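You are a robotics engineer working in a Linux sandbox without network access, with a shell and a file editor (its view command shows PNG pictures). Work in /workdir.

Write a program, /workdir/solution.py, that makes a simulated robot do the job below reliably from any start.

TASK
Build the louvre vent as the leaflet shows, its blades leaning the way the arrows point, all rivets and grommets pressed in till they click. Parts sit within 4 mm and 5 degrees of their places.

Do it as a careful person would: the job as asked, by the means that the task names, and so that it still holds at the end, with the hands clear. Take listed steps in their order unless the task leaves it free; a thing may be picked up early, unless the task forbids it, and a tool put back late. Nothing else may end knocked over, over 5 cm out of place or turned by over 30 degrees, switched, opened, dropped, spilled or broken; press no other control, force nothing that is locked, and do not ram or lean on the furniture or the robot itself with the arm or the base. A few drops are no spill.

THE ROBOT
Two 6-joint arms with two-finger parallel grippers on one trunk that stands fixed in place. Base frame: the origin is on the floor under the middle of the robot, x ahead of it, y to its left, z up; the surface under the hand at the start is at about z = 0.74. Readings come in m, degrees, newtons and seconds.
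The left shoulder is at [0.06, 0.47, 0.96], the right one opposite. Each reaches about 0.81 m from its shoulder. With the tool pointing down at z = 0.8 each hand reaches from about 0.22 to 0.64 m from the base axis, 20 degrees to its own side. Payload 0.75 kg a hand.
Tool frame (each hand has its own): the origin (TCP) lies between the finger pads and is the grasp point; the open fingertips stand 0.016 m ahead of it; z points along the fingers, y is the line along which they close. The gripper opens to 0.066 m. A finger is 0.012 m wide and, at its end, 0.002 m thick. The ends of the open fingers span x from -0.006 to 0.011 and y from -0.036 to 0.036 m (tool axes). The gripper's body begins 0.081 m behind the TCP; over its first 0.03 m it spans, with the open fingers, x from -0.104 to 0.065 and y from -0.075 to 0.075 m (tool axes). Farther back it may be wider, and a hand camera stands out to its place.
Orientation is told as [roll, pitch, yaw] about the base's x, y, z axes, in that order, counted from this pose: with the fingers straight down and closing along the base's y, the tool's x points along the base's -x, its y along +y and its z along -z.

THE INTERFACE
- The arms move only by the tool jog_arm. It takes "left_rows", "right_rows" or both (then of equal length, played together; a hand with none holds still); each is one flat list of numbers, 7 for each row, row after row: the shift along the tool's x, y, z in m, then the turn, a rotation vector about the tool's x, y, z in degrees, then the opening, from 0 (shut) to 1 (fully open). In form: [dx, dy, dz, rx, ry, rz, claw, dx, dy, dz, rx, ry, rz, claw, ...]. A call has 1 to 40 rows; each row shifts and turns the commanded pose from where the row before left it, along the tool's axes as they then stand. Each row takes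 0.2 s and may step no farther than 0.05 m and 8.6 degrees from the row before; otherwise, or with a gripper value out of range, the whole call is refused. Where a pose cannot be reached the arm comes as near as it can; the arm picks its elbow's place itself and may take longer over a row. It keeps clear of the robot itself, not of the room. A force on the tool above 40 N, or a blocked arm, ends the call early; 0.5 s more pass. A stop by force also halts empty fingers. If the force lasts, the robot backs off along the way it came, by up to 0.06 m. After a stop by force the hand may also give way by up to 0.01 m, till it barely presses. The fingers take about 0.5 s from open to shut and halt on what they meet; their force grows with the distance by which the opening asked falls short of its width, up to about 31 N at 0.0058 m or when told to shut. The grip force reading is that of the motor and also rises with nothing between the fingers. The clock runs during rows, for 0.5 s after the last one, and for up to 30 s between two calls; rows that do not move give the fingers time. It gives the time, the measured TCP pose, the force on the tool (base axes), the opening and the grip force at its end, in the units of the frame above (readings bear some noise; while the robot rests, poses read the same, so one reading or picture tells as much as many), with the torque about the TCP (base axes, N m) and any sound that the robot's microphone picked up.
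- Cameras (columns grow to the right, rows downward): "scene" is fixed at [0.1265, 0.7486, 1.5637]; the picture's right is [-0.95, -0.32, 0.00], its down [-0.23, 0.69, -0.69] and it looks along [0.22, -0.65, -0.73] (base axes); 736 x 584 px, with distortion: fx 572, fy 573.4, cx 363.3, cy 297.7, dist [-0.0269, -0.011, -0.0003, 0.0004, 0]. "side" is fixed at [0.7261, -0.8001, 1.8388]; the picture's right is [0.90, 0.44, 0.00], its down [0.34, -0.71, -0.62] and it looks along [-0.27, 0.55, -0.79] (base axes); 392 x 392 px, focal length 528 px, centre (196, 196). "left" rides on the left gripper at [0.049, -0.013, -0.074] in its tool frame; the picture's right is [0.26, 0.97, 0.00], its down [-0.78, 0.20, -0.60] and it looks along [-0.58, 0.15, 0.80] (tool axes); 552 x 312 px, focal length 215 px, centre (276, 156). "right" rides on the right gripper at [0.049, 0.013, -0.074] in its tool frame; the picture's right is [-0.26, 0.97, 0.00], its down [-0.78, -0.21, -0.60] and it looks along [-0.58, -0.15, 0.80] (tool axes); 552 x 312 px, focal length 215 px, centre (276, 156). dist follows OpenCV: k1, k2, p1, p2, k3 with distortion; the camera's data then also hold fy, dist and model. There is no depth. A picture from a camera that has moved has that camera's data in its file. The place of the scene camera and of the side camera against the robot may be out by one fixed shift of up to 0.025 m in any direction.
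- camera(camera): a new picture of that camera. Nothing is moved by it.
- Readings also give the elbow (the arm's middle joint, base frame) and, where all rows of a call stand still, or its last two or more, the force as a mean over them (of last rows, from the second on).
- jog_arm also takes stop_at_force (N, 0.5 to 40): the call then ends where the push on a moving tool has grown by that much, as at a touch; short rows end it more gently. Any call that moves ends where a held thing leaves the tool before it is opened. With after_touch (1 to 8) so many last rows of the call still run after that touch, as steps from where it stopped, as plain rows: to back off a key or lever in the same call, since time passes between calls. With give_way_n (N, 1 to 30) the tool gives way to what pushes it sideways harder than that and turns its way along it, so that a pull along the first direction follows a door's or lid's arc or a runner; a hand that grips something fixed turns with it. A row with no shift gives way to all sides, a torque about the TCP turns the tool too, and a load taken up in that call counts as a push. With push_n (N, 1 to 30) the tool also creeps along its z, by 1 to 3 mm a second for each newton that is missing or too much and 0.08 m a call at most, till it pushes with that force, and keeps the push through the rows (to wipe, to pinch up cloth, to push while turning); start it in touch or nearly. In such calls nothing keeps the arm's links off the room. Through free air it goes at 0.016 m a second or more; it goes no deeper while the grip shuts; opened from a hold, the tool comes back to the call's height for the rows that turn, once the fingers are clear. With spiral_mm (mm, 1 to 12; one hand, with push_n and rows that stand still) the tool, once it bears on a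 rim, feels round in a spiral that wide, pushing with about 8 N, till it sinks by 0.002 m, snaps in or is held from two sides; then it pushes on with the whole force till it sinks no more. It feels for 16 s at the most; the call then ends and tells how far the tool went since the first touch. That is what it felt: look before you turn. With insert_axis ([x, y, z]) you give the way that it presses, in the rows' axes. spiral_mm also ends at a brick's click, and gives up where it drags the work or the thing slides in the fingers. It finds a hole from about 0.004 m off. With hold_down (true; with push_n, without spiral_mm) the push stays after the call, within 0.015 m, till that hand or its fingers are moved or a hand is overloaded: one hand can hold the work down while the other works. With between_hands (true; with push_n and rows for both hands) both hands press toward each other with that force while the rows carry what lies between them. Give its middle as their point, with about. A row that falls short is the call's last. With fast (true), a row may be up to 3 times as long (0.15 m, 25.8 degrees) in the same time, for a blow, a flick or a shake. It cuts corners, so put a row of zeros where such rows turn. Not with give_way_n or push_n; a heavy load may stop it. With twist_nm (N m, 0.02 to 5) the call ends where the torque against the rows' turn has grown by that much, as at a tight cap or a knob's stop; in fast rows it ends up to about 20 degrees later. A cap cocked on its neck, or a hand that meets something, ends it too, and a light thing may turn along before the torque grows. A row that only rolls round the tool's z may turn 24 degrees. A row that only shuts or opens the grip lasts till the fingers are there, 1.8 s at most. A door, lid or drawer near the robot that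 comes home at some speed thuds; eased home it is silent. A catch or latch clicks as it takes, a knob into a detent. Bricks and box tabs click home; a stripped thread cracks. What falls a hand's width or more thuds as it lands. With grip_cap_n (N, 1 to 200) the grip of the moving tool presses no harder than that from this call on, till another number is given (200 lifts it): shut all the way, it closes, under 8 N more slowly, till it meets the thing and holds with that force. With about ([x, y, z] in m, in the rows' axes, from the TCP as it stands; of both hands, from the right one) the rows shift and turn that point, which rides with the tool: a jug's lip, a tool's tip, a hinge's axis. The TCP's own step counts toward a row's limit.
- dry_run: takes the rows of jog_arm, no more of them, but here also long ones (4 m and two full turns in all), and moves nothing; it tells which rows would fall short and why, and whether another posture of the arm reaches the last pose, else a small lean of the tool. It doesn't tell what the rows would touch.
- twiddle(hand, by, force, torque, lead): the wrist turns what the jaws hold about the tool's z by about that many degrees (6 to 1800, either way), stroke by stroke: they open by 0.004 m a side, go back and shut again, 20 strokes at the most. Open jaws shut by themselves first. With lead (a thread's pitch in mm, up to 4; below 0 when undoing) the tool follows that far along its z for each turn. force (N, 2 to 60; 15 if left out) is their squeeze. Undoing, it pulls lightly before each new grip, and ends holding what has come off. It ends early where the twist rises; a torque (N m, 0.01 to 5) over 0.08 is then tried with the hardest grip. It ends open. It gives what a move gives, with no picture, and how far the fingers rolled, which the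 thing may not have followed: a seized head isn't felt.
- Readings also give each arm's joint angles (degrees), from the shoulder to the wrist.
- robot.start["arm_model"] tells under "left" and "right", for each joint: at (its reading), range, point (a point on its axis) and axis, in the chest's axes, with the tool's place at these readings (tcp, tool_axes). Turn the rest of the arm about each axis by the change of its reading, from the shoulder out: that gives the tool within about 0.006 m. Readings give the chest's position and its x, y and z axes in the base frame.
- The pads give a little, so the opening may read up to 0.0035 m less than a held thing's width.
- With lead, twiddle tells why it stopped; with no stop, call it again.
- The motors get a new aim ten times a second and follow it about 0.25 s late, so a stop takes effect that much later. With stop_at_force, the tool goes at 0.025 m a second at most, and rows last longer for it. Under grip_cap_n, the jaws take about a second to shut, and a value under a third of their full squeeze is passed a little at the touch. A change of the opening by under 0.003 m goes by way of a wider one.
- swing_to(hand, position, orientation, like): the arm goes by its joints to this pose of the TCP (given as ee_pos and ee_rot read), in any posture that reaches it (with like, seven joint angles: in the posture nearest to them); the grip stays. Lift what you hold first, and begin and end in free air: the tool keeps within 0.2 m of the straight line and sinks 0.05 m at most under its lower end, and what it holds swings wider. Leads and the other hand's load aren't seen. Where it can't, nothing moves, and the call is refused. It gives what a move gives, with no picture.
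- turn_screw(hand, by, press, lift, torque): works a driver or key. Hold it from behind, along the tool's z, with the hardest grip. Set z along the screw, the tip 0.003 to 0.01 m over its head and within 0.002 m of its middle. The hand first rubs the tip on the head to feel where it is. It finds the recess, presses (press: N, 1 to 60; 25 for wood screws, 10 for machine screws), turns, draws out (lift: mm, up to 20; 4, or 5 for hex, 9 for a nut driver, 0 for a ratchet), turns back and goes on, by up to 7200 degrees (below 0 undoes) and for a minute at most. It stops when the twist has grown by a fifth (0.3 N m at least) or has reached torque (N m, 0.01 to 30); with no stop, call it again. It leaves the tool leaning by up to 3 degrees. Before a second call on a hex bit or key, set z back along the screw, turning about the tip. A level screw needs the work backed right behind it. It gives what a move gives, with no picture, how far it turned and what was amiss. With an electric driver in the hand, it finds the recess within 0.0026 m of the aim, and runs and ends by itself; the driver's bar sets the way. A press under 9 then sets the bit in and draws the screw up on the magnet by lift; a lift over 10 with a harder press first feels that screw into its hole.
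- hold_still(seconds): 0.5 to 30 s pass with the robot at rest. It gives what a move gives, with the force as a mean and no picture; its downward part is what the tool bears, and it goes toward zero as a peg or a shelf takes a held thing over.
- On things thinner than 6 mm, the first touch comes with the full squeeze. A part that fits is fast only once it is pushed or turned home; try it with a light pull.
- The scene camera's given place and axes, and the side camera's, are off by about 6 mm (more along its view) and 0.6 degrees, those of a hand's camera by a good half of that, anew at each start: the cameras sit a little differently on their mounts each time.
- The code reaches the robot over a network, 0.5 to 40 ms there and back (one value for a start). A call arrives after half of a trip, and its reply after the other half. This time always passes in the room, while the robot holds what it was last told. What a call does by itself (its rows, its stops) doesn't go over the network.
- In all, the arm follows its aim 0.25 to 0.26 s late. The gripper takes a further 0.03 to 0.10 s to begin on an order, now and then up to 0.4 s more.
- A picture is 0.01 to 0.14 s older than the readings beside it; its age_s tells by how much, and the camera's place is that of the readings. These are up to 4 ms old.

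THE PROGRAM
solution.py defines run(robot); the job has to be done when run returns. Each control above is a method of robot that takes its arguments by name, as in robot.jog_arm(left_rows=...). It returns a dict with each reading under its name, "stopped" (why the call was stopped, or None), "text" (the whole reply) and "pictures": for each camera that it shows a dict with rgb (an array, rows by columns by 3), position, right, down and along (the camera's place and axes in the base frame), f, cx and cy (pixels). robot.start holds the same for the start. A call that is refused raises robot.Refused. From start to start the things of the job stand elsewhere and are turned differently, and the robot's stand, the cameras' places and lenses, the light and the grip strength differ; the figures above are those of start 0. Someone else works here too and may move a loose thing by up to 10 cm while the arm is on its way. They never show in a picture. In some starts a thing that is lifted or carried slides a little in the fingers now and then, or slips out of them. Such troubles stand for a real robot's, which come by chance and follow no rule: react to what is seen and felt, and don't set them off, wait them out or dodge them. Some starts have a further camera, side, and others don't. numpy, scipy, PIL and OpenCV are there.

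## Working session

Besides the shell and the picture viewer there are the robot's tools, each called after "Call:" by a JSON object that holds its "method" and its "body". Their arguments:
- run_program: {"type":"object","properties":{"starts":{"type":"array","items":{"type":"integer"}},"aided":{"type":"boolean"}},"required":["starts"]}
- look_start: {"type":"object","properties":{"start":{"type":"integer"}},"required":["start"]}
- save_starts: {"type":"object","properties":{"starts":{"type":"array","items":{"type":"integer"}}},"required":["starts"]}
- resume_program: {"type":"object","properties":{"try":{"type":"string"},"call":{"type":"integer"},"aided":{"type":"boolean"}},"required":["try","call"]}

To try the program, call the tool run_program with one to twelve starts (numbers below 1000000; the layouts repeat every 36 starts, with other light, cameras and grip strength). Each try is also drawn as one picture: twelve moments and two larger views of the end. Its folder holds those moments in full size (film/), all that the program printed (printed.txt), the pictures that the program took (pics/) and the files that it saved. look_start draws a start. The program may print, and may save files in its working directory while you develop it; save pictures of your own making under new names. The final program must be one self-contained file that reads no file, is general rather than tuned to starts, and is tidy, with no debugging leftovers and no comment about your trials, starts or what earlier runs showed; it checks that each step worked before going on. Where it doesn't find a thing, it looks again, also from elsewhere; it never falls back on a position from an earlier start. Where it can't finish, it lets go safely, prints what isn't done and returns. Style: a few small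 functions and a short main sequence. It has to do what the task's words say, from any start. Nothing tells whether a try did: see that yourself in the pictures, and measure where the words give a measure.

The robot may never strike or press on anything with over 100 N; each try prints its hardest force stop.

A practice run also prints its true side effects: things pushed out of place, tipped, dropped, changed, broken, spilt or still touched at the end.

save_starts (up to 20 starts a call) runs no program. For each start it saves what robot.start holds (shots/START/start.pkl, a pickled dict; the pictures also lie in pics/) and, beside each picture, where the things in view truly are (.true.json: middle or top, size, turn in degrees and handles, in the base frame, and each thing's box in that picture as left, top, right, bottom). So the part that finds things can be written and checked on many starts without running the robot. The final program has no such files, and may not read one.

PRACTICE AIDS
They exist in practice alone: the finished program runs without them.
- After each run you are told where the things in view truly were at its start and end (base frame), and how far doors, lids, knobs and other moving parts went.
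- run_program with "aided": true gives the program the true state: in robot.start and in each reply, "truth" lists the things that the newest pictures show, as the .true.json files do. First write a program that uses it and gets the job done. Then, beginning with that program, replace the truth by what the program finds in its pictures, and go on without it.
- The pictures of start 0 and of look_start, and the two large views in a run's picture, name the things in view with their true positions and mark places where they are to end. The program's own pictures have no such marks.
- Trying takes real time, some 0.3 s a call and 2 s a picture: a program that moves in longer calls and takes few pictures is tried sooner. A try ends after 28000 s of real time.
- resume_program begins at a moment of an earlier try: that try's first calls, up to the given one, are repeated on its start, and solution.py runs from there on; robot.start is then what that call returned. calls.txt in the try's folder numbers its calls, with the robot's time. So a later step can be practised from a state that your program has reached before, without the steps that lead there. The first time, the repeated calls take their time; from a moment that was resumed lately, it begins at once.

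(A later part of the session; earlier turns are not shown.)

```bash
cd /workdir; cat src/d_kin.py src/e_shapes.py src/f_belief.py
```

```text
# ---------------------------------------------------------------- the arm's geometry

SHOULDERS = {"left": np.array([0.06, 0.47, 0.96]), "right": np.array([0.06, -0.47, 0.96])}
UPPER, FORE, HAND, BEND = 0.30585, 0.3, 0.2, 11.227 * DEG
DOWN = np.diag([-1.0, 1.0, -1.0])
LOWEST, HIGHEST = np.array([[-100, -70, 22, -110, 14, -170], [100, 66, 160, 110, 120, 170]]) * DEG
FRICTION = np.array([0.13, 1.0, 0.4, 0.12, 0.22, 0.25]) * DEG
STIFFNESS = np.array([145, 350, 330, 70, 300, 40])
SAG_PER_LEVER = np.array([0, 2.6, 1.4, 8, 2, 0]) * DEG
MOUNTS = {"left": nudge(np.r_[np.array([48.63, -12.87, -73.52]) * MM, np.array([-31.18, -23.98, 72.41]) * DEG]),
          "right": nudge(np.r_[np.array([48.58, 12.83, -74.2]) * MM, np.array([-25.67, -33.38, 100.76]) * DEG])}
FULL_OPENING, FINGERTIP = 66.2 * MM, np.array([3.7, 0, 15]) * MM


def chain(hand, q):
    """The tool's pose at the joint angles q, and how it moves (in its own axes) with each joint."""
    side = 1 if hand == "right" else -1
    T, joints = pose(SHOULDERS[hand]), []
    for axis, angle, length in zip((side * Z, Y, Y, side * Z, Y, side * Z), q + [0, BEND, -BEND, 0, 0, 0], (0, UPPER, FORE, 0, HAND, 0)):
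        joints.append((T[:3, 3], T[:3, :3] @ axis))
        T = T @ pose(axes=turn(axis * angle)) @ shift(z=length)
    places, axes = np.array(joints).transpose(1, 0, 2)
    return T, np.c_[np.cross(axes, T[:3, 3] - places) @ T[:3, :3], axes @ T[:3, :3]].T


def joints_for(hand, T):
    """The elbow-up joint angles for a tool pose; the arm is straight if the pose is too far."""
    side = 1 if hand == "right" else -1
    wrist = carry(T, -HAND * Z) - SHOULDERS[hand]
    elbow = np.arccos(np.clip((wrist @ wrist - UPPER ** 2 - FORE ** 2) / (2 * UPPER * FORE), -1, 1))
    waist = np.arctan2(wrist[1], wrist[0])
    shoulder = np.arctan2(np.hypot(*wrist[:2]), wrist[2]) - np.arctan2(FORE * np.sin(elbow), UPPER + FORE * np.cos(elbow))
    W = (turn(waist * Z) @ turn((shoulder + elbow) * Y)).T @ T[:3, :3]
    roll, pitch, twist = np.arctan2(W[1, 2], W[0, 2]), np.arccos(np.clip(W[2, 2], -1, 1)), np.arctan2(W[2, 1], -W[2, 0])
    return np.array([side * waist, shoulder - BEND, elbow + BEND, side * roll, pitch, side * twist])


def hand_pose(place, yaw=0, lean=0, toward=0):
    """Fingers down and turned by yaw, then leaning by so many degrees so that they point to the heading toward."""
    across = np.array([np.sin(toward * DEG), -np.cos(toward * DEG), 0])
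    return pose(place, turn(across * lean * DEG) @ turn(Z * yaw * DEG) @ DOWN)


def sag(hand, q):
    """How far the arm's weight draws each joint from its command."""
    T, jacobian = chain(hand, q)
    return -SAG_PER_LEVER * (jacobian.T @ np.r_[T[2, :3], np.cross([-0.01, 0, -0.11], T[2, :3])])


def finger_corners(opening, side):
    """One finger's cross sections, from the tip to its root."""
    sections = ((15, -1.2, 8.6, 0, 2), (0, -6.5, 11.5, 1.5, 10), (-20, -14, 16, 3.6, 20.5),
                (-42, -21.7, 20.5, 5.8, 32), (-52, -24, 30, 7, 38), (-62, -25, 30, 7, 38))
    return np.array([[(x * MM, side * (opening / 2 + y * MM), z * MM) for x in section[:2] for y in section[2:]] for z, *section in sections])


def hand_points(opening):
    """Points on the fingers, the gripper's body and its cameras."""
    body = [(x, y, z) for xs, ys, zs in (((-20, 20), range(-75, 76, 25), (-65, -85)), ((45, 65), (-25, 0, 25), (-64, -85)),
                                         ((-104, -80, -55), (-25, 0, 25), (-85, -125))) for x in xs for y in ys for z in zs]
    fingers = np.array([finger_corners(opening, side) for side in (-1, 1)])
    between = [fingers[:, :-1] + np.diff(fingers, axis=1) * share for share in np.arange(4) / 4]
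    return np.r_[np.reshape(between, (-1, 3)), np.array(body) * MM]


def finger_outline(opening):
    """The edges of both fingers, as the hand's camera sees them when they are open."""
    outline = Shape()
    for side in (-1, 1):
        for line in (((-17.4, 4.5, -30), (-1.2, 0, 15), (8.6, 0, 15)), ((8.6, 1.9, 15), (15.8, 16.9, -20)),
                     ((-7.7, 4.5, -30), (2, 2.1, -2.1), (8, 4.5, -30))):
            outline.path([(x, side * (opening / MM / 2 + y), z) for x, y, z in line], piece=4)
    return outline


def finger_mask(mount, opening):
    mask = np.zeros(SIZE[::-1], np.uint8)
    for side in (-1, 1):
        pixels = project(carry(inv(mount), finger_corners(opening, side)))
        for pair in zip(pixels, pixels[1:]):
            cv2.fillConvexPoly(mask, cv2.convexHull(np.concatenate(pair).round().astype(np.int32)), 1)
    return cv2.dilate(mask, np.ones((5, 5), np.uint8)) > 0


# ---------------------------------------------------------------- the kit's shapes (mm; x away from the robot, z up from each foot)

TABLE, PLATE, FOOT, RIM, SLOT_LEAN = -12, 14, 10, 62, 36.5


def at(x, y, z):
    return shift(x * MM, y * MM, z * MM)


def robot_shape():
    """The robot's platform with the arms' feet, in the base frame."""
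    robot = Shape().solid((-200, 190), (-650, 650), (760, 835))
    for s in (-1, 1):
        robot.solid((-40, 150), (s * 380, s * 560), (835, 1000))
    return robot


def hand_shape():
    """A nearly shut hand with its cameras and its wrist, in the tool's frame."""
    hand = Shape().solid((-8, 12), (-15, 15), (15, -5)).solid((-16, 17), (-27, 27), (-5, -25)).solid((-25, 30), (-46, 46), (-25, -63))
    hand.solid((-20, 20), (-75, 75), (-63, -85)).solid((20, 65), (-25, 25), (-63, -85))
    return hand.solid((-104, -20), (-25, 25), (-85, -125)).solid((-35, 35), (-40, 40), (-85, -235))


def table_shape():
    """The table, the leaflet that leans on it and room for whatever else lies there, round the board's first place."""
    table = Shape().solid((-270, 500), (-900, 900), (-50, TABLE))
    for step in range(8):
        table.solid((168 + 23 * step, 450), (-310, 150), (TABLE, 30 + 40 * step))
    return table.solid((200, 450), (-900, 900), (TABLE, 50)).solid((-270, 500), (-900, -415), (TABLE, 40))


def board_shape():
    board = Shape().block((-245, 124), (-399, 399), (TABLE, 0))
    board.block((-225, -130), (166.7, 381), (0, PLATE))
    for k in range(4):
        board.ring(-150, 189.9 + 55 * k, PLATE, 3.3)
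    for s in (-1, 1):
        board.block((-230, -135), (s * 47.8, s * 61.8), (0, 14)).block((-235, -50), (-285 + s * 62.3, -285 + s * 76.8), (0, 14))
    for s, t in SIGNS:
        board.path([(s * x, t * y, 7.7) for x, y in ((64, 139), (64, 150.7), (98, 150.7), (98, 113.6), (86.5, 113.6))])
        board.solid((s * 64, s * 98), (t * 139, t * 150.7), (0, 7.7)).solid((s * 86.5, s * 98), (t * 113.6, t * 150.7), (0, 7.7))
    return board


def housing_shape():
    """With its arrows pointing to -x."""
    housing = Shape().rect((-103.4, 103.4), (-94.8, 94.8), RIM).rect((-81.4, 81.4), (-91.5, 91.5), RIM)
    housing.rect((-67.8, 67.8), (-77.4, 77.4), FOOT).rect((-67.8, 67.8), (-77.4, 77.4), 7)
    for s in (-1, 1):
        housing.solid((s * 81.4, s * 84.5), (-94.8, 94.8), (0, RIM)).solid((-84.5, 84.5), (s * 91.5, s * 94.8), (0, RIM))
        housing.solid((s * 81.4, s * 103.4), (-94.8, 94.8), (59, RIM)).solid((-85.6, 85.6), (s * 91.5, s * 138.2), (0, FOOT))
        housing.solid((s * 67.8, s * 81.4), (-91.5, 91.5), (7, FOOT)).solid((-81.4, 81.4), (s * 77.4, s * 91.5), (7, FOOT))
        housing.rect((-85.6, 85.6), (s * 94.8, s * 138.2), FOOT).rect((-24.8, 24.8), (s * 106.1, s * 129.6), FOOT)
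        arrow = ((21.5, 0), (2, 9.3), (2, 3.2), (-21.3, 3.2), (-21.3, -3.2), (2, -3.2), (2, -9.3))
        housing.path([(-x, s * 117.9 + y, FOOT) for x, y in arrow], closed=True)
        housing.path([(s * 84.5, -94.8, 0), (s * 84.5, 94.8, 0)])
    for s, t in SIGNS:
        housing.ring(s * 55, t * 122, FOOT, 4.3).ring(s * 94, t * 62, RIM, 2.9).path([(s * 84.5, t * 94.8, FOOT), (s * 84.5, t * 94.8, 59)])
    return housing


def comb_shape():
    """Lengthwise along y, with the tops of its slots leaning to -y."""
    outline, slope = [(-77.5, 0), (-80.7, 3), (-80.7, 46.2)], np.tan(SLOT_LEAN * DEG)
    for y in -71.4 + 23.95 * np.arange(6):
        outline += [(y, 46.2), (y + 27.6 * slope, 18.6), (y + 27.6 * slope + 4, 18.6), (y + 6, 43.5), (y + 6, 46.2)]
    outline += [(80.7, 46.2), (80.7, 3), (77.5, 0)]
    comb = Shape().solid((-5.3, 5.3), (-80.7, 80.7), (0, 46.2))
    for x in (-5.3, 5.3):
        comb.path([(x, y, z) for y, z in outline], closed=True)
    for y in [y for y, z in outline if z > 46]:
        comb.path([(-5.3, y, 46.2), (5.3, y, 46.2)])
    return comb


def blade_shape():
    """Lengthwise along y, standing on the edge that has the ears."""
    blade = Shape().solid((-1.3, 1.3), (-90, 90), (0, 30.5)).solid((-1.3, 1.3), (-72, 72), (0, 46.3))
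    half = [(90, 0), (90, 30.5), (72, 30.5), (72, 46.3)]
    for x in (-1.3, 1.3):
        blade.path([(x, y, z) for y, z in half] + [(x, -y, z) for y, z in half[::-1]], closed=True)
    return blade


def screen_shape():
    screen = Shape().rect((-76.5, 76.5), (-90.2, 90.2), 3).solid((-76.5, 76.5), (-90.2, 90.2), (0, 3))
    for s in (-1, 1):
        screen.rect((-66, 66), (s * 6.6, s * 79.5), 3)
    return screen.block((-19.5, 19.5), (-5.6, 5.6), (3, 17.5))


def frame_shape():
    frame = Shape().rect((-106, 106), (-98.2, 98.2), 12).rect((-78, 78), (-74, 74), 12).block((79, 83), (-39, 39), (12, 36))
    for s in (-1, 1):
        frame.solid((s * 78, s * 106), (-98.2, 98.2), (9, 12)).solid((-106, 106), (s * 74, s * 98.2), (9, 12))
        frame.solid((-106, 106), (s * 96, s * 98.2), (0, 12))
    for s, t in SIGNS:
        frame.ring(s * 94, t * 62, 12, 3.2)
    return frame


class Pin(Shape):
    """A round head with a bevelled top on a tapered stem; its origin lies under the head."""

    def __init__(self, radius, height, bevel, stem_radius, stem, bore=0):
        super().__init__()
        self.radius, self.height, self.stem, self.bore = radius, height, stem, bore
        self.profiles = (((radius, 0), (radius, height - bevel[1]), (radius - bevel[0], height)),
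                         ((stem_radius - 0.8, -stem), (stem_radius, 1.5 - stem), (stem_radius, 0)))
        for r, zs in ((radius, (0, height)), (stem_radius, (-stem, 0))):
            self.solid((-0.85 * r, 0.85 * r), (-0.85 * r, 0.85 * r), zs)

    def seen_from(self, eye):
        """The rims and flanks that show from this place."""
        outline, facing, away, up = Shape(), np.arctan2(eye[1], eye[0]), np.hypot(*eye[:2]) / MM, eye[2] / MM
        for profile in self.profiles:
            flanks = [np.arccos(np.clip((r + (R - r) / (H - h) * (up - h)) / away, -1, 1)) for (r, h), (R, H) in zip(profile, profile[1:])]
            halves = [np.pi * (up < profile[0][1]), *flanks, np.pi * (up > profile[-1][1])]
            for (r, z), half in zip(profile, np.maximum(halves[:-1], halves[1:])):
                angles = facing + np.linspace(-half, half, int(half * np.sqrt(r)) + 3)
                outline.path(np.c_[1.02 * r * np.cos(angles), 1.02 * r * np.sin(angles), z + 0 * angles])
            for ends, half, side in [(profile[k:k + 2], flanks[k], side) for k in (0, 1) for side in (-1, 1) if 0 < flanks[k] < np.pi]:
                outline.path([(r * np.cos(facing + side * half), r * np.sin(facing + side * half), z) for r, z in ends], piece=4)
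        if self.bore and up > self.height:
            outline.ring(0, 0, self.height, self.bore)
        middles = outline.edges.mean(1)
        rays = middles[:, None] + np.linspace(0.5, 25, 30)[:, None] * MM * unit(eye)
        inside = (np.hypot(rays[..., 0], rays[..., 1]) < self.radius * MM) & (np.abs(rays[..., 2] / MM - self.height / 2) < self.height / 2)
        on_stem = (middles[:, 2] < 1e-6) & (np.hypot(*middles.T[:2]) < 0.7 * self.radius * MM)
        outline.edges = outline.edges[~(inside.any(1) & on_stem)]
        return outline


# ---------------------------------------------------------------- what is known, and how surely

SEEN, FOUND, CLEAR = 0.47, 0.55, 0.63
HAND_SHAPE = hand_shape()


class Belief:
    """A Kalman filter over unknowns of six numbers each: poses, and the errors of joint readings."""

    def __init__(self):
        self.guesses, self.doubt = [], np.zeros((0, 0))

    def linearise(self, function):
        T, slopes = function(), np.zeros((6, len(self.doubt)))
        for guess in self.guesses:
            value = guess.value
            guess.bump(np.arange(1, 7) * 1e-4)
            matters = np.abs(function() - T).max() > 1e-9
            for k in range(6 * matters):
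                guess.value = value
                guess.bump(np.eye(6)[k] * 1e-5)
                slopes[:, guess.slot.start + k] = gap(T, function()) / 1e-5
            guess.value = value
        return T, slopes

    def update(self, slopes, before, change, after):
        """Takes in that a pose with these slopes moved by change, and its doubt from before to after."""
        gain = self.doubt @ slopes.T @ np.linalg.inv(before)
        self.doubt = self.doubt - gain @ (before - after) @ gain.T
        self.doubt = (self.doubt + self.doubt.T) / 2
        for guess in self.guesses:
            guess.bump(gain[guess.slot] @ change)

    def measure(self, function, T, noise):
        """Takes in that the pose function() was found to be T."""
        prior, slopes = self.linearise(function)
        before = slopes @ self.doubt @ slopes.T + doubt_of(0.2, 0.1)
        share = before @ np.linalg.inv(before + noise)
        self.update(slopes, before, share @ gap(prior, T), before - share @ before)

    def widened(self, slack):
        """The doubt if some guesses had shifted unnoticed, each within its slack."""
        doubt = self.doubt.copy()
        for guess, more in slack:
            doubt[guess.slot, guess.slot] += more
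        return doubt


class Guess:
    def __init__(self, belief, value, doubt):
        self.belief, self.slot = belief, slice(len(belief.doubt), len(belief.doubt) + 6)
        belief.guesses.append(self)
        belief.doubt = np.pad(belief.doubt, (0, 6))
        self.reset(value, doubt)

    def reset(self, value, doubt):
        self.value = value
        self.fade(0, doubt)

    def fade(self, keep, doubt):
        self.belief.doubt[self.slot] *= keep
        self.belief.doubt[:, self.slot] *= keep
        self.belief.doubt[self.slot, self.slot] += doubt

    def bump(self, change):
        self.value = self.value + change if self.value.ndim == 1 else self.value @ nudge(change)


class Thing:
    """Something with a shape. Its place is told in the frame of what carries it: another thing, a hand or the room."""

    def __init__(self, cell, name, shape, carrier, place, doubt):
        self.name, self.shape, self.carrier, self.place = name, shape, carrier, Guess(cell.belief, place, doubt)
        cell.things.append(self)

    def pose(self):
        return self.carrier.pose() @ self.place.value if self.carrier else self.place.value

    def hand_over(self, carrier, doubt, place=None):
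        self.place.reset(inv(carrier.pose()) @ self.pose() if place is None else place, doubt)
        self.carrier = carrier

    def loosen(self, mm, degrees, about=np.eye(4)):
        self.place.fade(1, moved_doubt(about, doubt_of(mm, degrees)))


class View:
    """One picture from a hand's camera."""

    def __init__(self, arm):
        picture = arm.cell.robot.camera(camera=arm.hand)["pictures"][arm.hand]
        axes = Rotation.from_matrix(np.array([picture[key] for key in ("right", "down", "along")]).T).as_matrix()
        arm.note(pose(picture["position"], axes) @ inv(MOUNTS[arm.hand]))
        self.arm, self.cell, self.image = arm, arm.cell, edge_image(picture["rgb"])
        self.blocked = finger_mask(arm.mount.value, arm.opening)

    def place_of(self, thing):
        return inv(self.arm.eye()) @ thing.pose()

    def others(self, thing):
        things = [other for other in self.cell.things if other is not thing and len(other.shape.edges)]
        return [(other.shape, self.place_of(other)) for other in things] + [(HAND_SHAPE, inv(self.arm.eye()) @ self.arm.other().pose())]

    def odds(self, thing, turned):
        """Log odds of the picture's edges if the thing were turned so."""
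        T = self.place_of(thing) @ turned
        probes = Probes(self.image, self.blocked, in_sight(thing.shape, T, self.others(thing)), T, 4)
        return probes.weight @ probes.evidence[:, 6:11].max(1) if probes.count else 0

    def fit(self, shape, function, others=(), slack=()):
        """Matches a shape that is expected at the camera-frame pose function(), and learns from it if it is there.

        If the match is not clear, it is tried again with the slack, and that fit is taken if it is much better."""
        belief, best = self.cell.belief, None
        prior, slopes = belief.linearise(function)
        outline, bar = in_sight(shape, prior, others), SEEN
        for doubt in [belief.doubt] + [belief.widened(slack)] * bool(slack):
            before = slopes @ doubt @ slopes.T + doubt_of(0.2, 0.1)
            T, after, quality = match(self.image, self.blocked, outline, prior, before)
            if quality > bar:
                best, belief.doubt = (before, gap(prior, T), after), doubt
            if quality > CLEAR:
                break
            bar = max(0.6, quality + 0.11)
        if best:
            belief.update(slopes, *best)
        return best is not None

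    def sees(self, thing, *slack):
        return self.fit(thing.shape, lambda: self.place_of(thing), self.others(thing), slack)

    def locate(self):
        """Learns where the camera is from all the landmarks at once."""
        board, whole = self.cell.board, Shape()
        whole.edges = np.concatenate([carry(inv(board.pose()) @ thing.pose(), thing.shape.edges) for thing in self.cell.landmarks])
        return self.fit(whole, lambda: self.place_of(board), self.others(None), [(self.arm.flex, doubt_of(5, 1))])

    def best_of(self, shape, poses, doubt, others=()):
        """The quality and the fitted pose of the best of some poses in the room."""
        fits = [match(self.image, self.blocked, in_sight(shape, T, others), T, doubt) for T in inv(self.arm.eye()) @ np.reshape(poses, (-1, 4, 4))]
        return max(((quality, self.arm.eye() @ T) for T, _, quality in fits), key=lambda fit: fit[0], default=(0, None))

    def likeliest(self, shape, poses, count):
        """A few unlike ones out of very many poses in the room."""
        order, chosen = np.argsort(-sweep(self.image, self.blocked, shape, inv(self.arm.eye()) @ poses)), []
        while len(order) and len(chosen) < count:
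            chosen.append(poses[order[0]])
            order = order[np.abs(poses[order] - chosen[-1])[:, :3].reshape(-1, 12) @ np.tile([0.05, 0.05, 0.05, 1], 3) > 0.02]
        return chosen

    def blobs(self, tint, least):
        """Points just over the board's plane where something small has more of this tint than what is round it, strongest first."""
        xs, ys = np.meshgrid(np.arange(-0.3, 0.25, 0.002), np.arange(-0.44, 0.6, 0.002))
        points = carry(self.cell.board.pose(), np.dstack([xs, ys, np.full_like(xs, 0.008)]))
        pixels = project(carry(inv(self.arm.eye()), points)).astype(np.float32)
        tone = cv2.remap(self.image @ np.float32(tint), pixels, None, cv2.INTER_LINEAR, borderMode=cv2.BORDER_REPLICATE)
        tone, unseen = cv2.GaussianBlur(tone, (0, 0), 1.7), cv2.remap(self.blocked.view(np.uint8), pixels, None, cv2.INTER_NEAREST, borderValue=1)
        around = np.sort([np.roll(tone, (round(10 * np.sin(a)), round(10 * np.cos(a))), (0, 1)) for a in np.arange(10) * np.pi / 5], 0)
        score = np.where(unseen | (tone < least), 0, tone - around[-3])
        peaks = (score > 0.55) & (score == cv2.dilate(score, np.ones((13, 13))))
        return points[peaks][np.argsort(-(score + tone)[peaks])]


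def flat_places(middle, reach, yaws, step=0.006):
    """A grid of poses round the pose middle, shifted and turned in the level plane."""
    shifts = [shift(x, y) for x in np.arange(-reach[0], reach[0] + 1e-6, step) for y in np.arange(-reach[1], reach[1] + 1e-6, step)]
    turned = [pose(middle[:3, 3], turn(Z * yaw * DEG) @ middle[:3, :3]) for yaw in yaws]
    return (np.array(shifts)[:, None] @ np.array(turned)).reshape(-1, 4, 4)
```

```bash
cd /workdir; cat src/g_arm.py src/h_cell.py
```

```text
# ---------------------------------------------------------------- moving an arm

class Trouble(Exception):
    """A step did not go as it should."""


def raised(T, mm):
    return shift(z=mm * MM) @ T


class Arm:
    def __init__(self, cell, hand):
        self.cell, self.hand, self.side = cell, hand, 1 if hand == "left" else -1
        self.claw, self.parked, self.adrift = 1.0, False, True
        self.q = self.held = self.undo = self.view = None
        self.bias, self.friction = np.zeros(6), FRICTION
        self.offsets = Guess(cell.belief, np.zeros(6), np.diag((np.array([1.2, 0.6, 0.8, 3, 1.5, 1.8]) * DEG) ** 2))
        self.flex = Guess(cell.belief, np.zeros(6), doubt_of(0.8, 0.2))
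        self.mount = Guess(cell.belief, MOUNTS[hand], doubt_of(3, 0.35))
        self.read(cell.robot.start)
        self.aim = chain(hand, self.q)[0]

    def other(self):
        return self.cell.arms[self.hand == "left"]

    def read(self, reply):
        axes = Rotation.from_euler("xyz", reply[self.hand + "_ee_rot"], degrees=True).as_matrix() @ DOWN
        self.note(pose(reply[self.hand + "_ee_pos"], axes))
        self.opening, self.force = reply[self.hand + "_opening"], np.array(reply[self.hand + "_wrist_force"])

    def note(self, T):
        """Takes a reading of the tool's pose. What was learnt of the arm's flex fades as its posture changes."""
        q = joints_for(self.hand, T)
        keep = 1 if self.q is None else np.exp(-np.abs(q - self.q) @ [2, 2, 1.5, 1, 1, 0.7])
        self.q, self.flex.value = q, self.flex.value * keep
        self.flex.fade(keep, (1 - keep ** 2) * doubt_of(0.7, 0.2) + (1 - keep) ** 3 * doubt_of(2.5, 0.5))

    def pose(self, q=None):
        """Where the tool truly is when the joints read q."""
        return chain(self.hand, (self.q if q is None else q) + self.offsets.value)[0] @ nudge(self.flex.value)

    def eye(self):
        return self.pose() @ self.mount.value

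    def joints(self, T):
        return joints_for(self.hand, T @ inv(nudge(self.flex.value))) - self.offsets.value

    def margin(self, T):
        """Degrees that the joints have to spare at this pose."""
        q = self.joints(T)
        return np.minimum(q - LOWEST, HIGHEST - q).min() / DEG

    def room(self, T, opening=None, ignore=()):
        """The gap in mm between the hand, with what it holds, and everything else."""
        points = hand_points(self.opening if opening is None else opening)
        if self.held and self.held not in ignore:
            points = np.r_[points, carry(self.held.place.value, self.held.shape.surface())]
        return self.cell.clearance(carry(T, points), ignore) / MM

    def command(self, q):
        return chain(self.hand, np.clip(q - sag(self.hand, q), LOWEST - 4 * DEG, HIGHEST + 3.7 * DEG))[0]

    def swing(self, q):
        """Goes to these joint readings through free air, and so makes the commanded pose known."""
        T = self.command(q)
        self.cell.call("swing_to", hand=self.hand, position=T[:3, 3].tolist(), like=np.insert(q / DEG, 2, 0).tolist(),
                       orientation=Rotation.from_matrix(T[:3, :3] @ DOWN).as_euler("xyz", degrees=True).tolist())
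        self.aim, self.adrift = T, False

    def send(self, aims):
        """Plays commanded poses, one a row."""
        rows = []
        for T in aims:
            step = gap(self.aim, T)
            for left in range(int(max(np.linalg.norm(step[:3]) / 0.047, np.linalg.norm(step[3:]) / DEG / 8.4)) + 1, 0, -1):
                step = gap(self.aim, T) / left
                rows.append([*step[:3], *step[3:] / DEG, self.claw])
                self.aim = self.aim @ nudge(step)
        for first in range(0, len(rows), 40):
            reply = self.cell.call("jog_arm", **{self.hand + "_rows": np.ravel(rows[first:first + 40]).tolist()})
            if reply["stopped"] or "short by" in reply["text"]:
                self.aim, self.adrift = chain(self.hand, self.q)[0], True
                raise Trouble(f"the {self.hand} arm was stopped")

    def follow(self, path, push=None):
        """Runs through joint readings, leading each joint by its friction and by what the push (N) needs.

        Without a push the way is free, so the arm learns its friction from where it ends, and then rests."""
        T, jacobian = chain(self.hand, self.q)
        effort = 0 if push is None else jacobian[:3].T @ (push @ T[:3, :3]) / STIFFNESS
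        ways = np.clip((np.diff([self.q, *path], axis=0) + effort) / (0.05 * DEG), -1, 1)
        aims = [self.command(q + effort + self.bias + self.friction * way) for q, way in zip(path, ways)]
        self.send(aims + [aims[-1]] + (push is None) * [aims[-1], self.command(path[-1] + self.bias)])
        if push is None:
            miss = np.clip(path[-1] - self.q, -0.4 * DEG, 0.4 * DEG) * [0.25, 0.3, 0.25, 0.1, 0.2, 0.1]
            self.bias = np.clip(self.bias + miss, -0.7 * DEG, 0.7 * DEG)
            self.friction = np.clip(self.friction + miss * ways[-1], 0.5 * FRICTION, 1.5 * FRICTION)

    def line(self, start, end, speed):
        way = gap(start, end)
        count = int(max(np.linalg.norm(way[:3]), np.linalg.norm(way[3:]) / 4) / (0.2 * speed)) + 1
        return [np.clip(self.joints(start @ nudge(way * share)), LOWEST - 3 * DEG, HIGHEST + 2 * DEG) for share in np.arange(1, count + 1) / count]

    def glide(self, T, speed=0.06, push=None):
        self.follow(self.line(self.pose(), T, speed), push)

    def relax(self):
        self.send([self.command(self.q + self.bias)])

    def error(self, T):
        """How far the fingertips are from a pose, in mm; the height counts less."""
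        way = carry(T, FINGERTIP) - carry(self.pose(), FINGERTIP)
        return max(np.linalg.norm(way * [1, 1, 0.6]), 0.07 * np.linalg.norm(gap(self.pose(), T)[3:])) / MM

    def settle(self, T, within, tries=6):
        """Corrects the pose in free air till it is within so many mm."""
        for attempt in range(tries):
            if self.error(T) < within * (1 + attempt / 8):
                break
            self.glide(T)
            if self.force[2] > 20:
                self.glide(raised(self.pose(), 10))
                raise Trouble(f"the {self.hand} hand met something")

    def move(self, T):
        """Goes up, across and down to a pose, as low as is safe."""
        start = self.pose()
        for height in max(start[2, 3], T[2, 3]) + np.arange(0, 0.2, 0.02):
            ends = [shift(z=height - end[2, 3]) @ end for end in (start, T)]
            first, last = [np.clip(self.joints(end), LOWEST, HIGHEST) for end in ends]
            count = int(np.abs((last - first) / DEG / [3, 3, 5, 7, 7, 7.5]).max() * 1.2) + 1
            across = [first + (last - first) * share for share in np.interp(np.arange(1, count + 1) / count, (0, 0.15, 0.85, 1), (0, 0.08, 0.92, 1))]
            if all(self.room(self.pose(q)) > 15 for q in across):
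                break
        if self.adrift:
            self.glide(ends[0])
            self.swing(first)
        self.bias = self.bias * [0, 0.7, 0.3, 0, 0, 0]
        self.follow(self.line(self.pose(), ends[0], 0.1) + across + self.line(ends[1], T, 0.1))

    def park(self):
        if not self.parked:
            self.move(hand_pose((0.34, self.side * 0.42, 0.98), -self.side * 10, 10))
        self.parked = True

    def travel(self, T):
        self.other().park()
        self.parked = False
        self.move(T)

    def grip(self, width):
        self.claw = float(np.clip(width * MM / FULL_OPENING, 0, 1))
        self.send([self.aim] * 3)

    def look(self, *things):
        """Takes a picture and finds the camera's place by the fixed things. Tells whether these things are where they are thought to be."""
        self.view = View(self)
        self.view.locate()
        for landmark in self.cell.landmarks[2:]:
            landmark in things or self.view.sees(landmark)
        return all([self.view.sees(thing) for thing in things])


# ---------------------------------------------------------------- the parts and the work place

Grasp = namedtuple("Grasp", "pose width cost")


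def grasp_at(point, lean=0, yaw=0, beyond=0):
    """The tool's pose in a part's frame: its fingertips lie so far beyond the point, leaning about their closing line."""
    return hand_pose(np.array(point) * MM, yaw) @ spin(Y, -lean) @ pose(Z * beyond * MM - FINGERTIP)


def edge_grasps(width, spots, lowest, leans, yaw=0):
    """Grasps at spots (x, y, cost) that keep the fingertips' lower corner at the height lowest."""
    return [Grasp(grasp_at((x, y, lowest + 5 * abs(np.sin(lean * DEG))), lean, yaw), width, cost + abs(lean - 8) / 10)
            for x, y, cost in spots for lean in leans]


def pin_grasps(pin):
    """Grasps of a pin's head from above, from the side and from below, and of the whole pin by its ends."""
    for lean, sign in itertools.product((0, 10, 20, 30, 40, 50, 60, 70, 120, 130, 135, 140), (1, -1)):
        up = 2.6 + 5 * np.sin(lean * DEG) + 2.5 * abs(np.cos(lean * DEG))
        T = grasp_at((0, 0, up if lean < 90 else pin.height - up), sign * lean, beyond=2.5)
        yield Grasp(T, 2 * pin.radius, abs(min(lean, 70) - 12) / 10 + (sign < 0))
    for sign in (1, -1):
        yield Grasp(at(0, 0, (pin.height - pin.stem) / 2) @ spin(X, sign * 90) @ grasp_at((0, 0, -4.5)), pin.height + pin.stem, 6)


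class Kind:
    """What all parts of one sort share: shape, grasps, how many turns about z leave them alike and, for pins, their tint."""

    def __init__(self, name, shape, grasps, turns, tint=None):
        self.name, self.shape, self.grasps, self.tint = name, shape, sorted(grasps, key=lambda grasp: grasp.cost), tint
        self.is_pin = tint is not None
        self.turns = [spin(Z, 360 * k / turns) for k in range(turns)]


GROMMET_SHAPE, RIVET_SHAPE = Pin(8.85, 10, (0.75, 1.8), 4, 6, 3.4), Pin(7.3, 10, (0.8, 2.2), 2.8, 12)
BORDERS = [(x, y, -x / 24) for x in (-12, -36, -60) for y in (86, -86)]
GROMMET = Kind("grommet", GROMMET_SHAPE, pin_grasps(GROMMET_SHAPE), 24, ((-1, 0, 0), -4.4))
RIVET = Kind("rivet", RIVET_SHAPE, pin_grasps(RIVET_SHAPE), 24, ((0, -1, 0), 0.3))
SCREEN = Kind("screen", screen_shape(), edge_grasps(12, ((0, 0, 0), (-8, 0, 1)), 5.5, (0, 10, 15, 20)), 2)
COMB = Kind("comb", comb_shape(), edge_grasps(11, ((0, -2, 0), (0, -26, 2)), 30, (0, 10, 20, 30, 40), 90), 1)
BLADE = Kind("blade", blade_shape(), edge_grasps(3, ((0, 0, 0), (0, -15, 0.3), (0, -30, 1)), 30, (0, 10, 20, 30), 90)
             + edge_grasps(3, ((0, 0, 8),), 40, (0, 20), 90), 2)
FRAME = Kind("frame", frame_shape(), edge_grasps(24, BORDERS, 4, (0, 10, 20, 30, 40)) + edge_grasps(24, BORDERS, 4, (0, -15, -30), 180), 1)


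class Part(Thing):
    """A part of the kit. While it is lost, it is thought to be out of the way under the table."""

    def __init__(self, cell, kind, place, doubt):
        super().__init__(cell, kind.name, kind.shape, cell.board, place, doubt)
        self.kind = kind

    def lost(self):
        return self.pose()[2, 3] < 0.6

    def lose(self, cell):
        self.hand_over(cell.table, doubt_of(1, 1), inv(cell.table.pose()) @ pose((*self.pose()[:2, 3], 0.5)))


def straight(*distances, way=Z):
    return [pose(way * mm * MM) for mm in distances]


class Seat:
    """A place for a part, with the steps that lead there: shifts and tilts in the carrier's axes. The fingers let go at the last one.

    A part snaps into it, is watched by the other hand on its way in, or need only be laid there roughly."""

    def __init__(self, carrier, place, steps, manner="plain", cost=0):
        self.carrier, self.place, self.steps, self.manner, self.cost = carrier, place, steps, manner, cost

    def pose(self, step=np.eye(4)):
        return self.carrier.pose() @ pose(self.place[:3, 3]) @ step @ pose(axes=self.place[:3, :3])

    def way(self):
        """The direction that leads out of the seat."""
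        return unit((self.pose(self.steps[-2]) - self.pose(self.steps[-1]))[:3, 3])


class Cell:
    def __init__(self, robot):
        self.robot, self.belief, self.things, self.snaps = robot, Belief(), [], 0
        self.arms = Arm(self, "left"), Arm(self, "right")
        Thing(self, "robot", robot_shape(), None, np.eye(4), np.zeros((6, 6)))
        self.table = Thing(self, "table", table_shape(), None, shift(0.57, -0.02, 0.752), doubt_of([100, 100, 4], [0.1, 0.1, 5]))
        self.board = Thing(self, "board", board_shape(), self.table, np.eye(4), doubt_of([1, 1, 0.01], [0.01, 0.01, 0.2]))
        self.housing = Thing(self, "housing", housing_shape(), self.board, np.eye(4), doubt_of([0.6, 0.6, 0.1], [0.02, 0.02, 0.3]))
        self.landmarks = [self.housing, self.board]
        self.grommets = [Part(self, GROMMET, at(-205, 189.9 + 55 * k, PLATE), doubt_of([0.8, 0.8, 0.5], 0.5)) for k in range(4)]
        self.screen = Part(self, SCREEN, at(42, -285.5, 0), doubt_of([3, 3, 0.2], [0.1, 0.1, 1]))
        self.combs = [Part(self, COMB, at(x, -0.5, 0), doubt_of([0.6, 2, 0.2], [0.1, 0.7, 0.3])) for x in (-155, -210)]
        self.blades = [Part(self, BLADE, at(-65 - 31 * k, -285.5, 0), doubt_of([0.6, 2, 0.2], [0.1, 1.5, 0.3])) for k in range(6)]
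        self.frame = Part(self, FRAME, at(20, 300, -200), doubt_of(1, 1))
        self.rivets = [Part(self, RIVET, at(-180, 280, -200), doubt_of(1, 1)) for _ in range(4)]

    def clearance(self, points, ignore=()):
        things = [thing for thing in self.things if thing not in ignore and thing.carrier not in self.arms]
        return min(thing.shape.distance(carry(inv(thing.pose()), points)) for thing in things)

    def jolt(self):
        """Allows for the little that fitting a part may have shifted the loose landmarks."""
        for thing in self.landmarks:
            thing.loosen([0.3, 0.3, 0.02], [0.01, 0.01, 0.1])

    def call(self, control, **arguments):
        """Makes a move, takes its readings and counts the pins that were heard to snap in and did not pop out."""
        try:
            reply = getattr(self.robot, control)(**arguments)
        except self.robot.Refused as refusal:
            raise Trouble(f"a move was refused ({refusal})") from refusal
        for arm in self.arms:
            arm.read(reply)
        heard = reply["text"].partition("heard:")[2].partition("\n")[0]
        self.snaps += heard.count("snap") + heard.count("click") - heard.count("pop")
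        return reply
```

```bash
cd /workdir; cat src/i_find.py src/k_main.py
```

```text
# ---------------------------------------------------------------- finding things

def viewpoints(arm, point, distance, slants, headings):
    """Poses of the hand from which its camera sees a point between the open fingers, at these slants and facing these ways."""
    camera = MOUNTS[arm.hand][:3, 3]
    spot = camera + distance * unit(FINGERTIP + 0.02 * Z - camera)
    return [hand_pose(point, toward, slant - 22, toward) @ pose(-spot * far) for far in (1, 1.3, 1.7, 2.2) for slant in slants for toward in headings]


def look_at(cell, point, distance, slant=7, aside=0):
    """Takes a picture of a point with the nearer hand's camera, slanting by at least so many degrees and turned aside if it can."""
    arm = min(cell.arms, key=lambda arm: np.linalg.norm(point - SHOULDERS[arm.hand]) - 0.03 * arm.side)
    outward = heading(point - SHOULDERS[arm.hand])
    poses = [T for headings in ([outward + aside] if aside else [0, outward], [outward])
             for T in viewpoints(arm, point, distance, range(slant, 75, 7), headings)]
    arm.claw = 1.0
    arm.travel(max(poses, key=lambda T: min(arm.margin(T), arm.room(T, FULL_OPENING) - 15, 5)))
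    arm.look()
    return arm.view


def watch(arm, point):
    """Brings a hand's camera to look in from its own side while the other hand works at a point."""
    def ease(T):
        apart = HAND_SHAPE.distance(carry(inv(arm.other().pose()) @ T, hand_points(FULL_OPENING))) / MM
        return min(arm.margin(T), arm.room(T, FULL_OPENING) - 25, apart - 50, 5)

    arm.claw, arm.parked = 1.0, False
    arm.move(max(viewpoints(arm, point, 0.28, (50, 57, 64, 43), -arm.side * np.array([70, 55, 85, 40])), key=ease))


def calibrate(arm):
    """Takes up a known pose and learns the camera's place on the hand from the fingers."""
    arm.swing(joints_for(arm.hand, hand_pose((0.36, arm.side * 0.17, 1.04), 0, 15)))
    view = View(arm)
    view.blocked[:] = False
    view.fit(finger_outline(arm.opening), lambda: inv(arm.mount.value))


def find_housing(cell, anchor):
    """Finds the housing, and with it the place of what it rides on: the table with the board, or the board alone."""
    places = flat_places(cell.board.pose(), (0.15, 0.2), range(-12, 13, 4))
    for (x, y), arm in itertools.product(((0.42, 0.1), (0.5, 0.15), (0.38, 0)), cell.arms):
        arm.travel(hand_pose((x, arm.side * y, 1.02), -arm.side * 20, 22, -arm.side * 40))
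        view = View(arm)
        quality, T = view.best_of(cell.housing.shape, view.likeliest(cell.housing.shape, places, 6), doubt_of([10, 10, 8], 3))
        if quality > FOUND:
            level = pose((*T[:2, 3], cell.board.pose()[2, 3]), turn(Z * heading(T[:3, 0]) * DEG))
            anchor.place.value = anchor.place.value @ inv(anchor.pose()) @ level @ inv(cell.housing.pose()) @ anchor.pose()
            anchor.loosen([25, 25, 0.1], [0.01, 0.01, 4])
            cell.belief.measure(lambda: view.place_of(cell.housing), inv(arm.eye()) @ T, doubt_of(2, 0.5))
            if view.locate():
                return
    raise Trouble("the housing was not found")


def orient(cell, thing, mark):
    """Tells which way round a thing lies that looks alike after half a turn, but for a mark at this place (mm) on it."""
    odds = 0
    for side, distance in ((1, 0.2), (-1, 0.2), (1, 0.15), (-1, 0.15)):
        view = look_at(cell, carry(thing.pose(), np.array(mark) * [side, side, 1] * MM), distance, 25)
        odds += view.sees(thing) * (view.odds(thing, np.eye(4)) - view.odds(thing, spin(Z, 180)))
        if abs(odds) > 8:
            break
    if odds < 0:
        thing.place.reset(thing.place.value @ spin(Z, 180), doubt_of([1, 1, 0.5], [0.2, 0.2, 0.4]))


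def rest_poses(cell, pin, eye, point):
    """How a pin may stand or lie on something, if its head is seen along the ray from the eye through the point."""
    half, board = pin.shape.height / 2, cell.board.pose()
    stances = [(np.eye(4), pin.shape.stem + half), (spin(X, 180), half)]
    stances += [(spin(Z, yaw) @ spin(Y, 90), pin.shape.radius) for yaw in range(0, 360, 20)]
    for level, (stance, height) in itertools.product((TABLE, 0, FOOT, PLATE), stances):
        head = eye + (point - eye) * (board[2, 3] + (level + height) * MM - eye[2]) / (point - eye)[2]
        foot = head - Z * height * MM
        if cell.clearance(np.array([foot - 2 * MM * Z]), [pin]) < 3 * MM and cell.clearance(np.array([foot + 4 * MM * Z]), [pin]) > 0:
            yield pose(head) @ stance @ at(0, 0, -half)


def level_doubt(T, mm, degrees):
    """The doubt of a part at the pose T, told along and about the room's axes."""
    return moved_doubt(pose(axes=T[:3, :3].T), doubt_of(mm, degrees))


def strays(view, pin):
    """Blobs of a pin's tint that no other pin accounts for."""
    eye = view.arm.eye()[:3, 3]
    known = [carry(other.pose(), Z * 5 * MM) - eye for other in view.cell.things if other.shape is pin.shape and not other.lost()]
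    return [point for point in view.blobs(*pin.kind.tint)
            if all(np.linalg.norm(np.cross(unit(point - eye), other)) > 11 * MM for other in known)]


def identify(cell, pin, point):
    """Has a close look at a blob from two sides, and takes it for the pin if it has its shape."""
    def fitted(T):
        return view.best_of(pin.shape, [T], level_doubt(T, [1.5, 1.5, 0.5], [0.5, 0.5, 7]), view.others(pin))

    view = look_at(cell, point, 0.14, 30, 30)
    near = [blob for blob in strays(view, pin) if np.linalg.norm(blob - point) < 0.03]
    if not near:
        return False
    point = min(near, key=lambda blob: np.linalg.norm(blob - point))
    fits = sorted([fitted(T) for T in rest_poses(cell, pin, view.arm.eye()[:3, 3], point)], key=lambda fit: -fit[0])
    fits = [fit for fit in fits[:8] if fit[0] > SEEN - 0.05]
    if not fits:
        return False
    view = look_at(cell, fits[0][1][:3, 3], 0.14, 30, -30)
    quality, T = max([((first + second) / 2, T) for first, T in fits for second, T in [fitted(T)]], key=lambda fit: fit[0])
    if quality > SEEN:
        ground = cell.board if cell.board.shape.distance(carry(inv(cell.board.pose()), [T[:3, 3] * [1, 1, 0] + Z * 0.747])) < 0 else cell.table
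        pin.hand_over(ground, level_doubt(T, [2, 2, 0.8], [0.5, 0.5, 5]), inv(ground.pose()) @ T)
        view.sees(pin)
    return quality > SEEN


def spot(view, part, point):
    """Looks in one picture for a part that rests on its foot, turned any way, near a point."""
    board = view.cell.board
    places = flat_places(pose((*point[:2], board.pose()[2, 3])), (0.12, 0.12), range(0, 180, 4))
    for twin in [other for other in view.cell.things if other.shape is part.shape and not other.lost()]:
        places = places[np.abs(carry(inv(twin.pose()), places[:, :3, 3])[:, 0]) > 0.012]
    poses, doubt = view.likeliest(part.shape, places, 3), doubt_of([5, 5, 3], [2, 2, 3])
    quality, T = view.best_of(part.shape, [T @ spin(Z, yaw) for T in poses for yaw in (0, 90, 180, 270)], doubt, view.others(part))
    if quality > FOUND:
        part.hand_over(board, doubt, inv(board.pose()) @ T)
        view.sees(part)


def seek(cell, *parts):
    """Finds what it can of some lost parts of one kind, looking first where they were last and then all over the work place."""
    first = np.r_[parts[0].pose()[:2, 3], cell.board.pose()[2, 3]]
    points = carry(cell.board.pose(), [(x, y, 0) for x in (-0.21, -0.08, 0.08) for y in (-0.28, 0.05, 0.36)])
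    for point in [first, *sorted(points, key=lambda point: np.linalg.norm(point - first))]:
        missing = [part for part in parts if part.lost()]
        if not missing:
            return
        view = look_at(cell, point, 0.36)
        if not missing[0].kind.is_pin:
            spot(view, missing[0], point)
            continue
        for blob in strays(view, missing[0])[:6]:
            if missing and identify(cell, missing[0], blob):
                missing.pop(0)


def find(cell, part):
    """Makes sure that a part's place is known."""
    if part.lost():
        seek(cell, part)
        if part.lost():
            raise Trouble(f"the {part.name} was not found")
        if part.kind is FRAME:
            orient(cell, part, (81, 0, 20))


# ---------------------------------------------------------------- the job

WORKING_DISTANCE = 0.463
CORNERS = ((1, -1), (-1, -1), (1, 1), (-1, 1))


def survey(cell):
    for arm in cell.arms:
        calibrate(arm)
    find_housing(cell, cell.table)
    orient(cell, cell.housing, (0, 118, FOOT))
    for arm in cell.arms:
        arm.travel(raised(cell.board.pose() @ hand_pose((-0.15, arm.side * 0.12, 0), -arm.side * 10, 15), 150))
        arm.look()
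    insist(cell, find, cell.frame)


def gather_rivets(cell):
    """Stands the loose rivets that are within reach in the plate's holes, where they ride safely with the board."""
    insist(cell, seek, *cell.rivets)
    for rivet in cell.rivets:
        seats = free(cell, rivet, holes(cell))
        stowed = any(np.linalg.norm((seat.pose() - rivet.pose())[:3, 3]) < 3 * MM for seat in seats)
        if not stowed and not rivet.lost() and next_move(cell, rivet, seats).cost < 60:
            insist(cell, bring, rivet, seats)


def draw_board_near(cell):
    insist(cell, slide_board, lambda: shift(min(WORKING_DISTANCE - cell.table.pose()[0, 3], 0)) @ cell.table.pose(), 9)


def fit_grommets(cell):
    for grommet, (x, y) in zip(cell.grommets, CORNERS):
        insist(cell, bring, grommet, [Seat(cell.housing, at(x * 55, y * 122, FOOT), straight(9, 1), "snaps")])


def fit_screen(cell):
    """The screen goes in tilted, which makes it narrower, and is levelled between the walls."""
    steps = [at(0, 0, out) @ spin(X, tilt) for out, tilt in ((72, 10), (61, 10), (45, 10), (30, 10), (12, 0), (1, 0))]
    insist(cell, bring, cell.screen, [Seat(cell.housing, at(0, 0, FOOT), steps, "watched")])


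def fit_combs(cell):
    """A comb goes in clear of its wall, is laid against it and slides down behind the ribs."""
    for comb, side in zip(cell.combs, (-1, 1)):
        steps = [at(0, -side * inward, out) for out, inward in ((51.5, 2.5), (43, 2.5), (42, -0.5), (34, -0.5), (27, 0), (21.5, 0))]
        insist(cell, bring, comb, [Seat(cell.housing, at(0, side * 86, FOOT + 4.5) @ spin(Z, -90), steps, "watched")])
        cell.landmarks.append(comb)


def fit_blades(cell):
    """A blade is lowered into the mouths of two slots, and then slid down along them."""
    slant = spin(Y, -SLOT_LEAN)
    steps = [at(-19.4, 0, 33.5), at(-18.9, 0, 24.5), *straight(25, 19, 13, way=slant[:3, 2])]
    for blade, slot in zip(cell.blades, (2, 1, 0, 5, 4, 3)):
        right, left = [comb.place.value[:3, 3] for comb in cell.combs]
        between = pose((left + right) * [0.5, 0, 0.5]) @ spin(Z, heading(left - right) - 90)
        insist(cell, bring, blade, [Seat(cell.housing, between @ at(-49 + 23.95 * slot, 0, 19.2) @ slant, steps, "watched")])


def fit_frame(cell):
    """The frame comes down a little short of its place, to pass the top of the nearest blade."""
    cell.frame.loosen([4, 4, 1], [1, 1, 2])
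    steps = [at(-2.5, 0, 13), at(-2.5, 0, 4.5), at(0, 0, 2), at(0, 0, 0)]
    insist(cell, bring, cell.frame, [Seat(cell.housing, at(0, 0, RIM - 9), steps, "watched")])
    cell.landmarks[2:] = [cell.frame]


def fit_rivets(cell):
    for rivet, (x, y) in zip(sorted(cell.rivets, key=lambda rivet: rivet.pose()[1, 3]), CORNERS):
        insist(cell, bring, rivet, [Seat(cell.frame, at(x * 94, y * 62, 12), straight(15, 7, 3, 0), "snaps")])


def clear_away(cell):
    """Lets go of everything, returns the board to its place and draws the hands back."""
    clear_hands(cell)
    insist(cell, slide_board, cell.table.pose, 8)
    for arm in cell.arms:
        arm.park()


STEPS = [survey, gather_rivets, draw_board_near, gather_rivets, fit_grommets, fit_screen, fit_combs, fit_blades, fit_frame, fit_rivets]


def run(robot):
    cell = Cell(robot)
    for steps in (STEPS, [clear_away]):
        for done, step in enumerate(steps):
            try:
                step(cell)
            except Trouble as trouble:
                print(f"Not done, because {trouble}:", ", ".join(left.__name__.replace("_", " ") for left in steps[done:]))
                break
```

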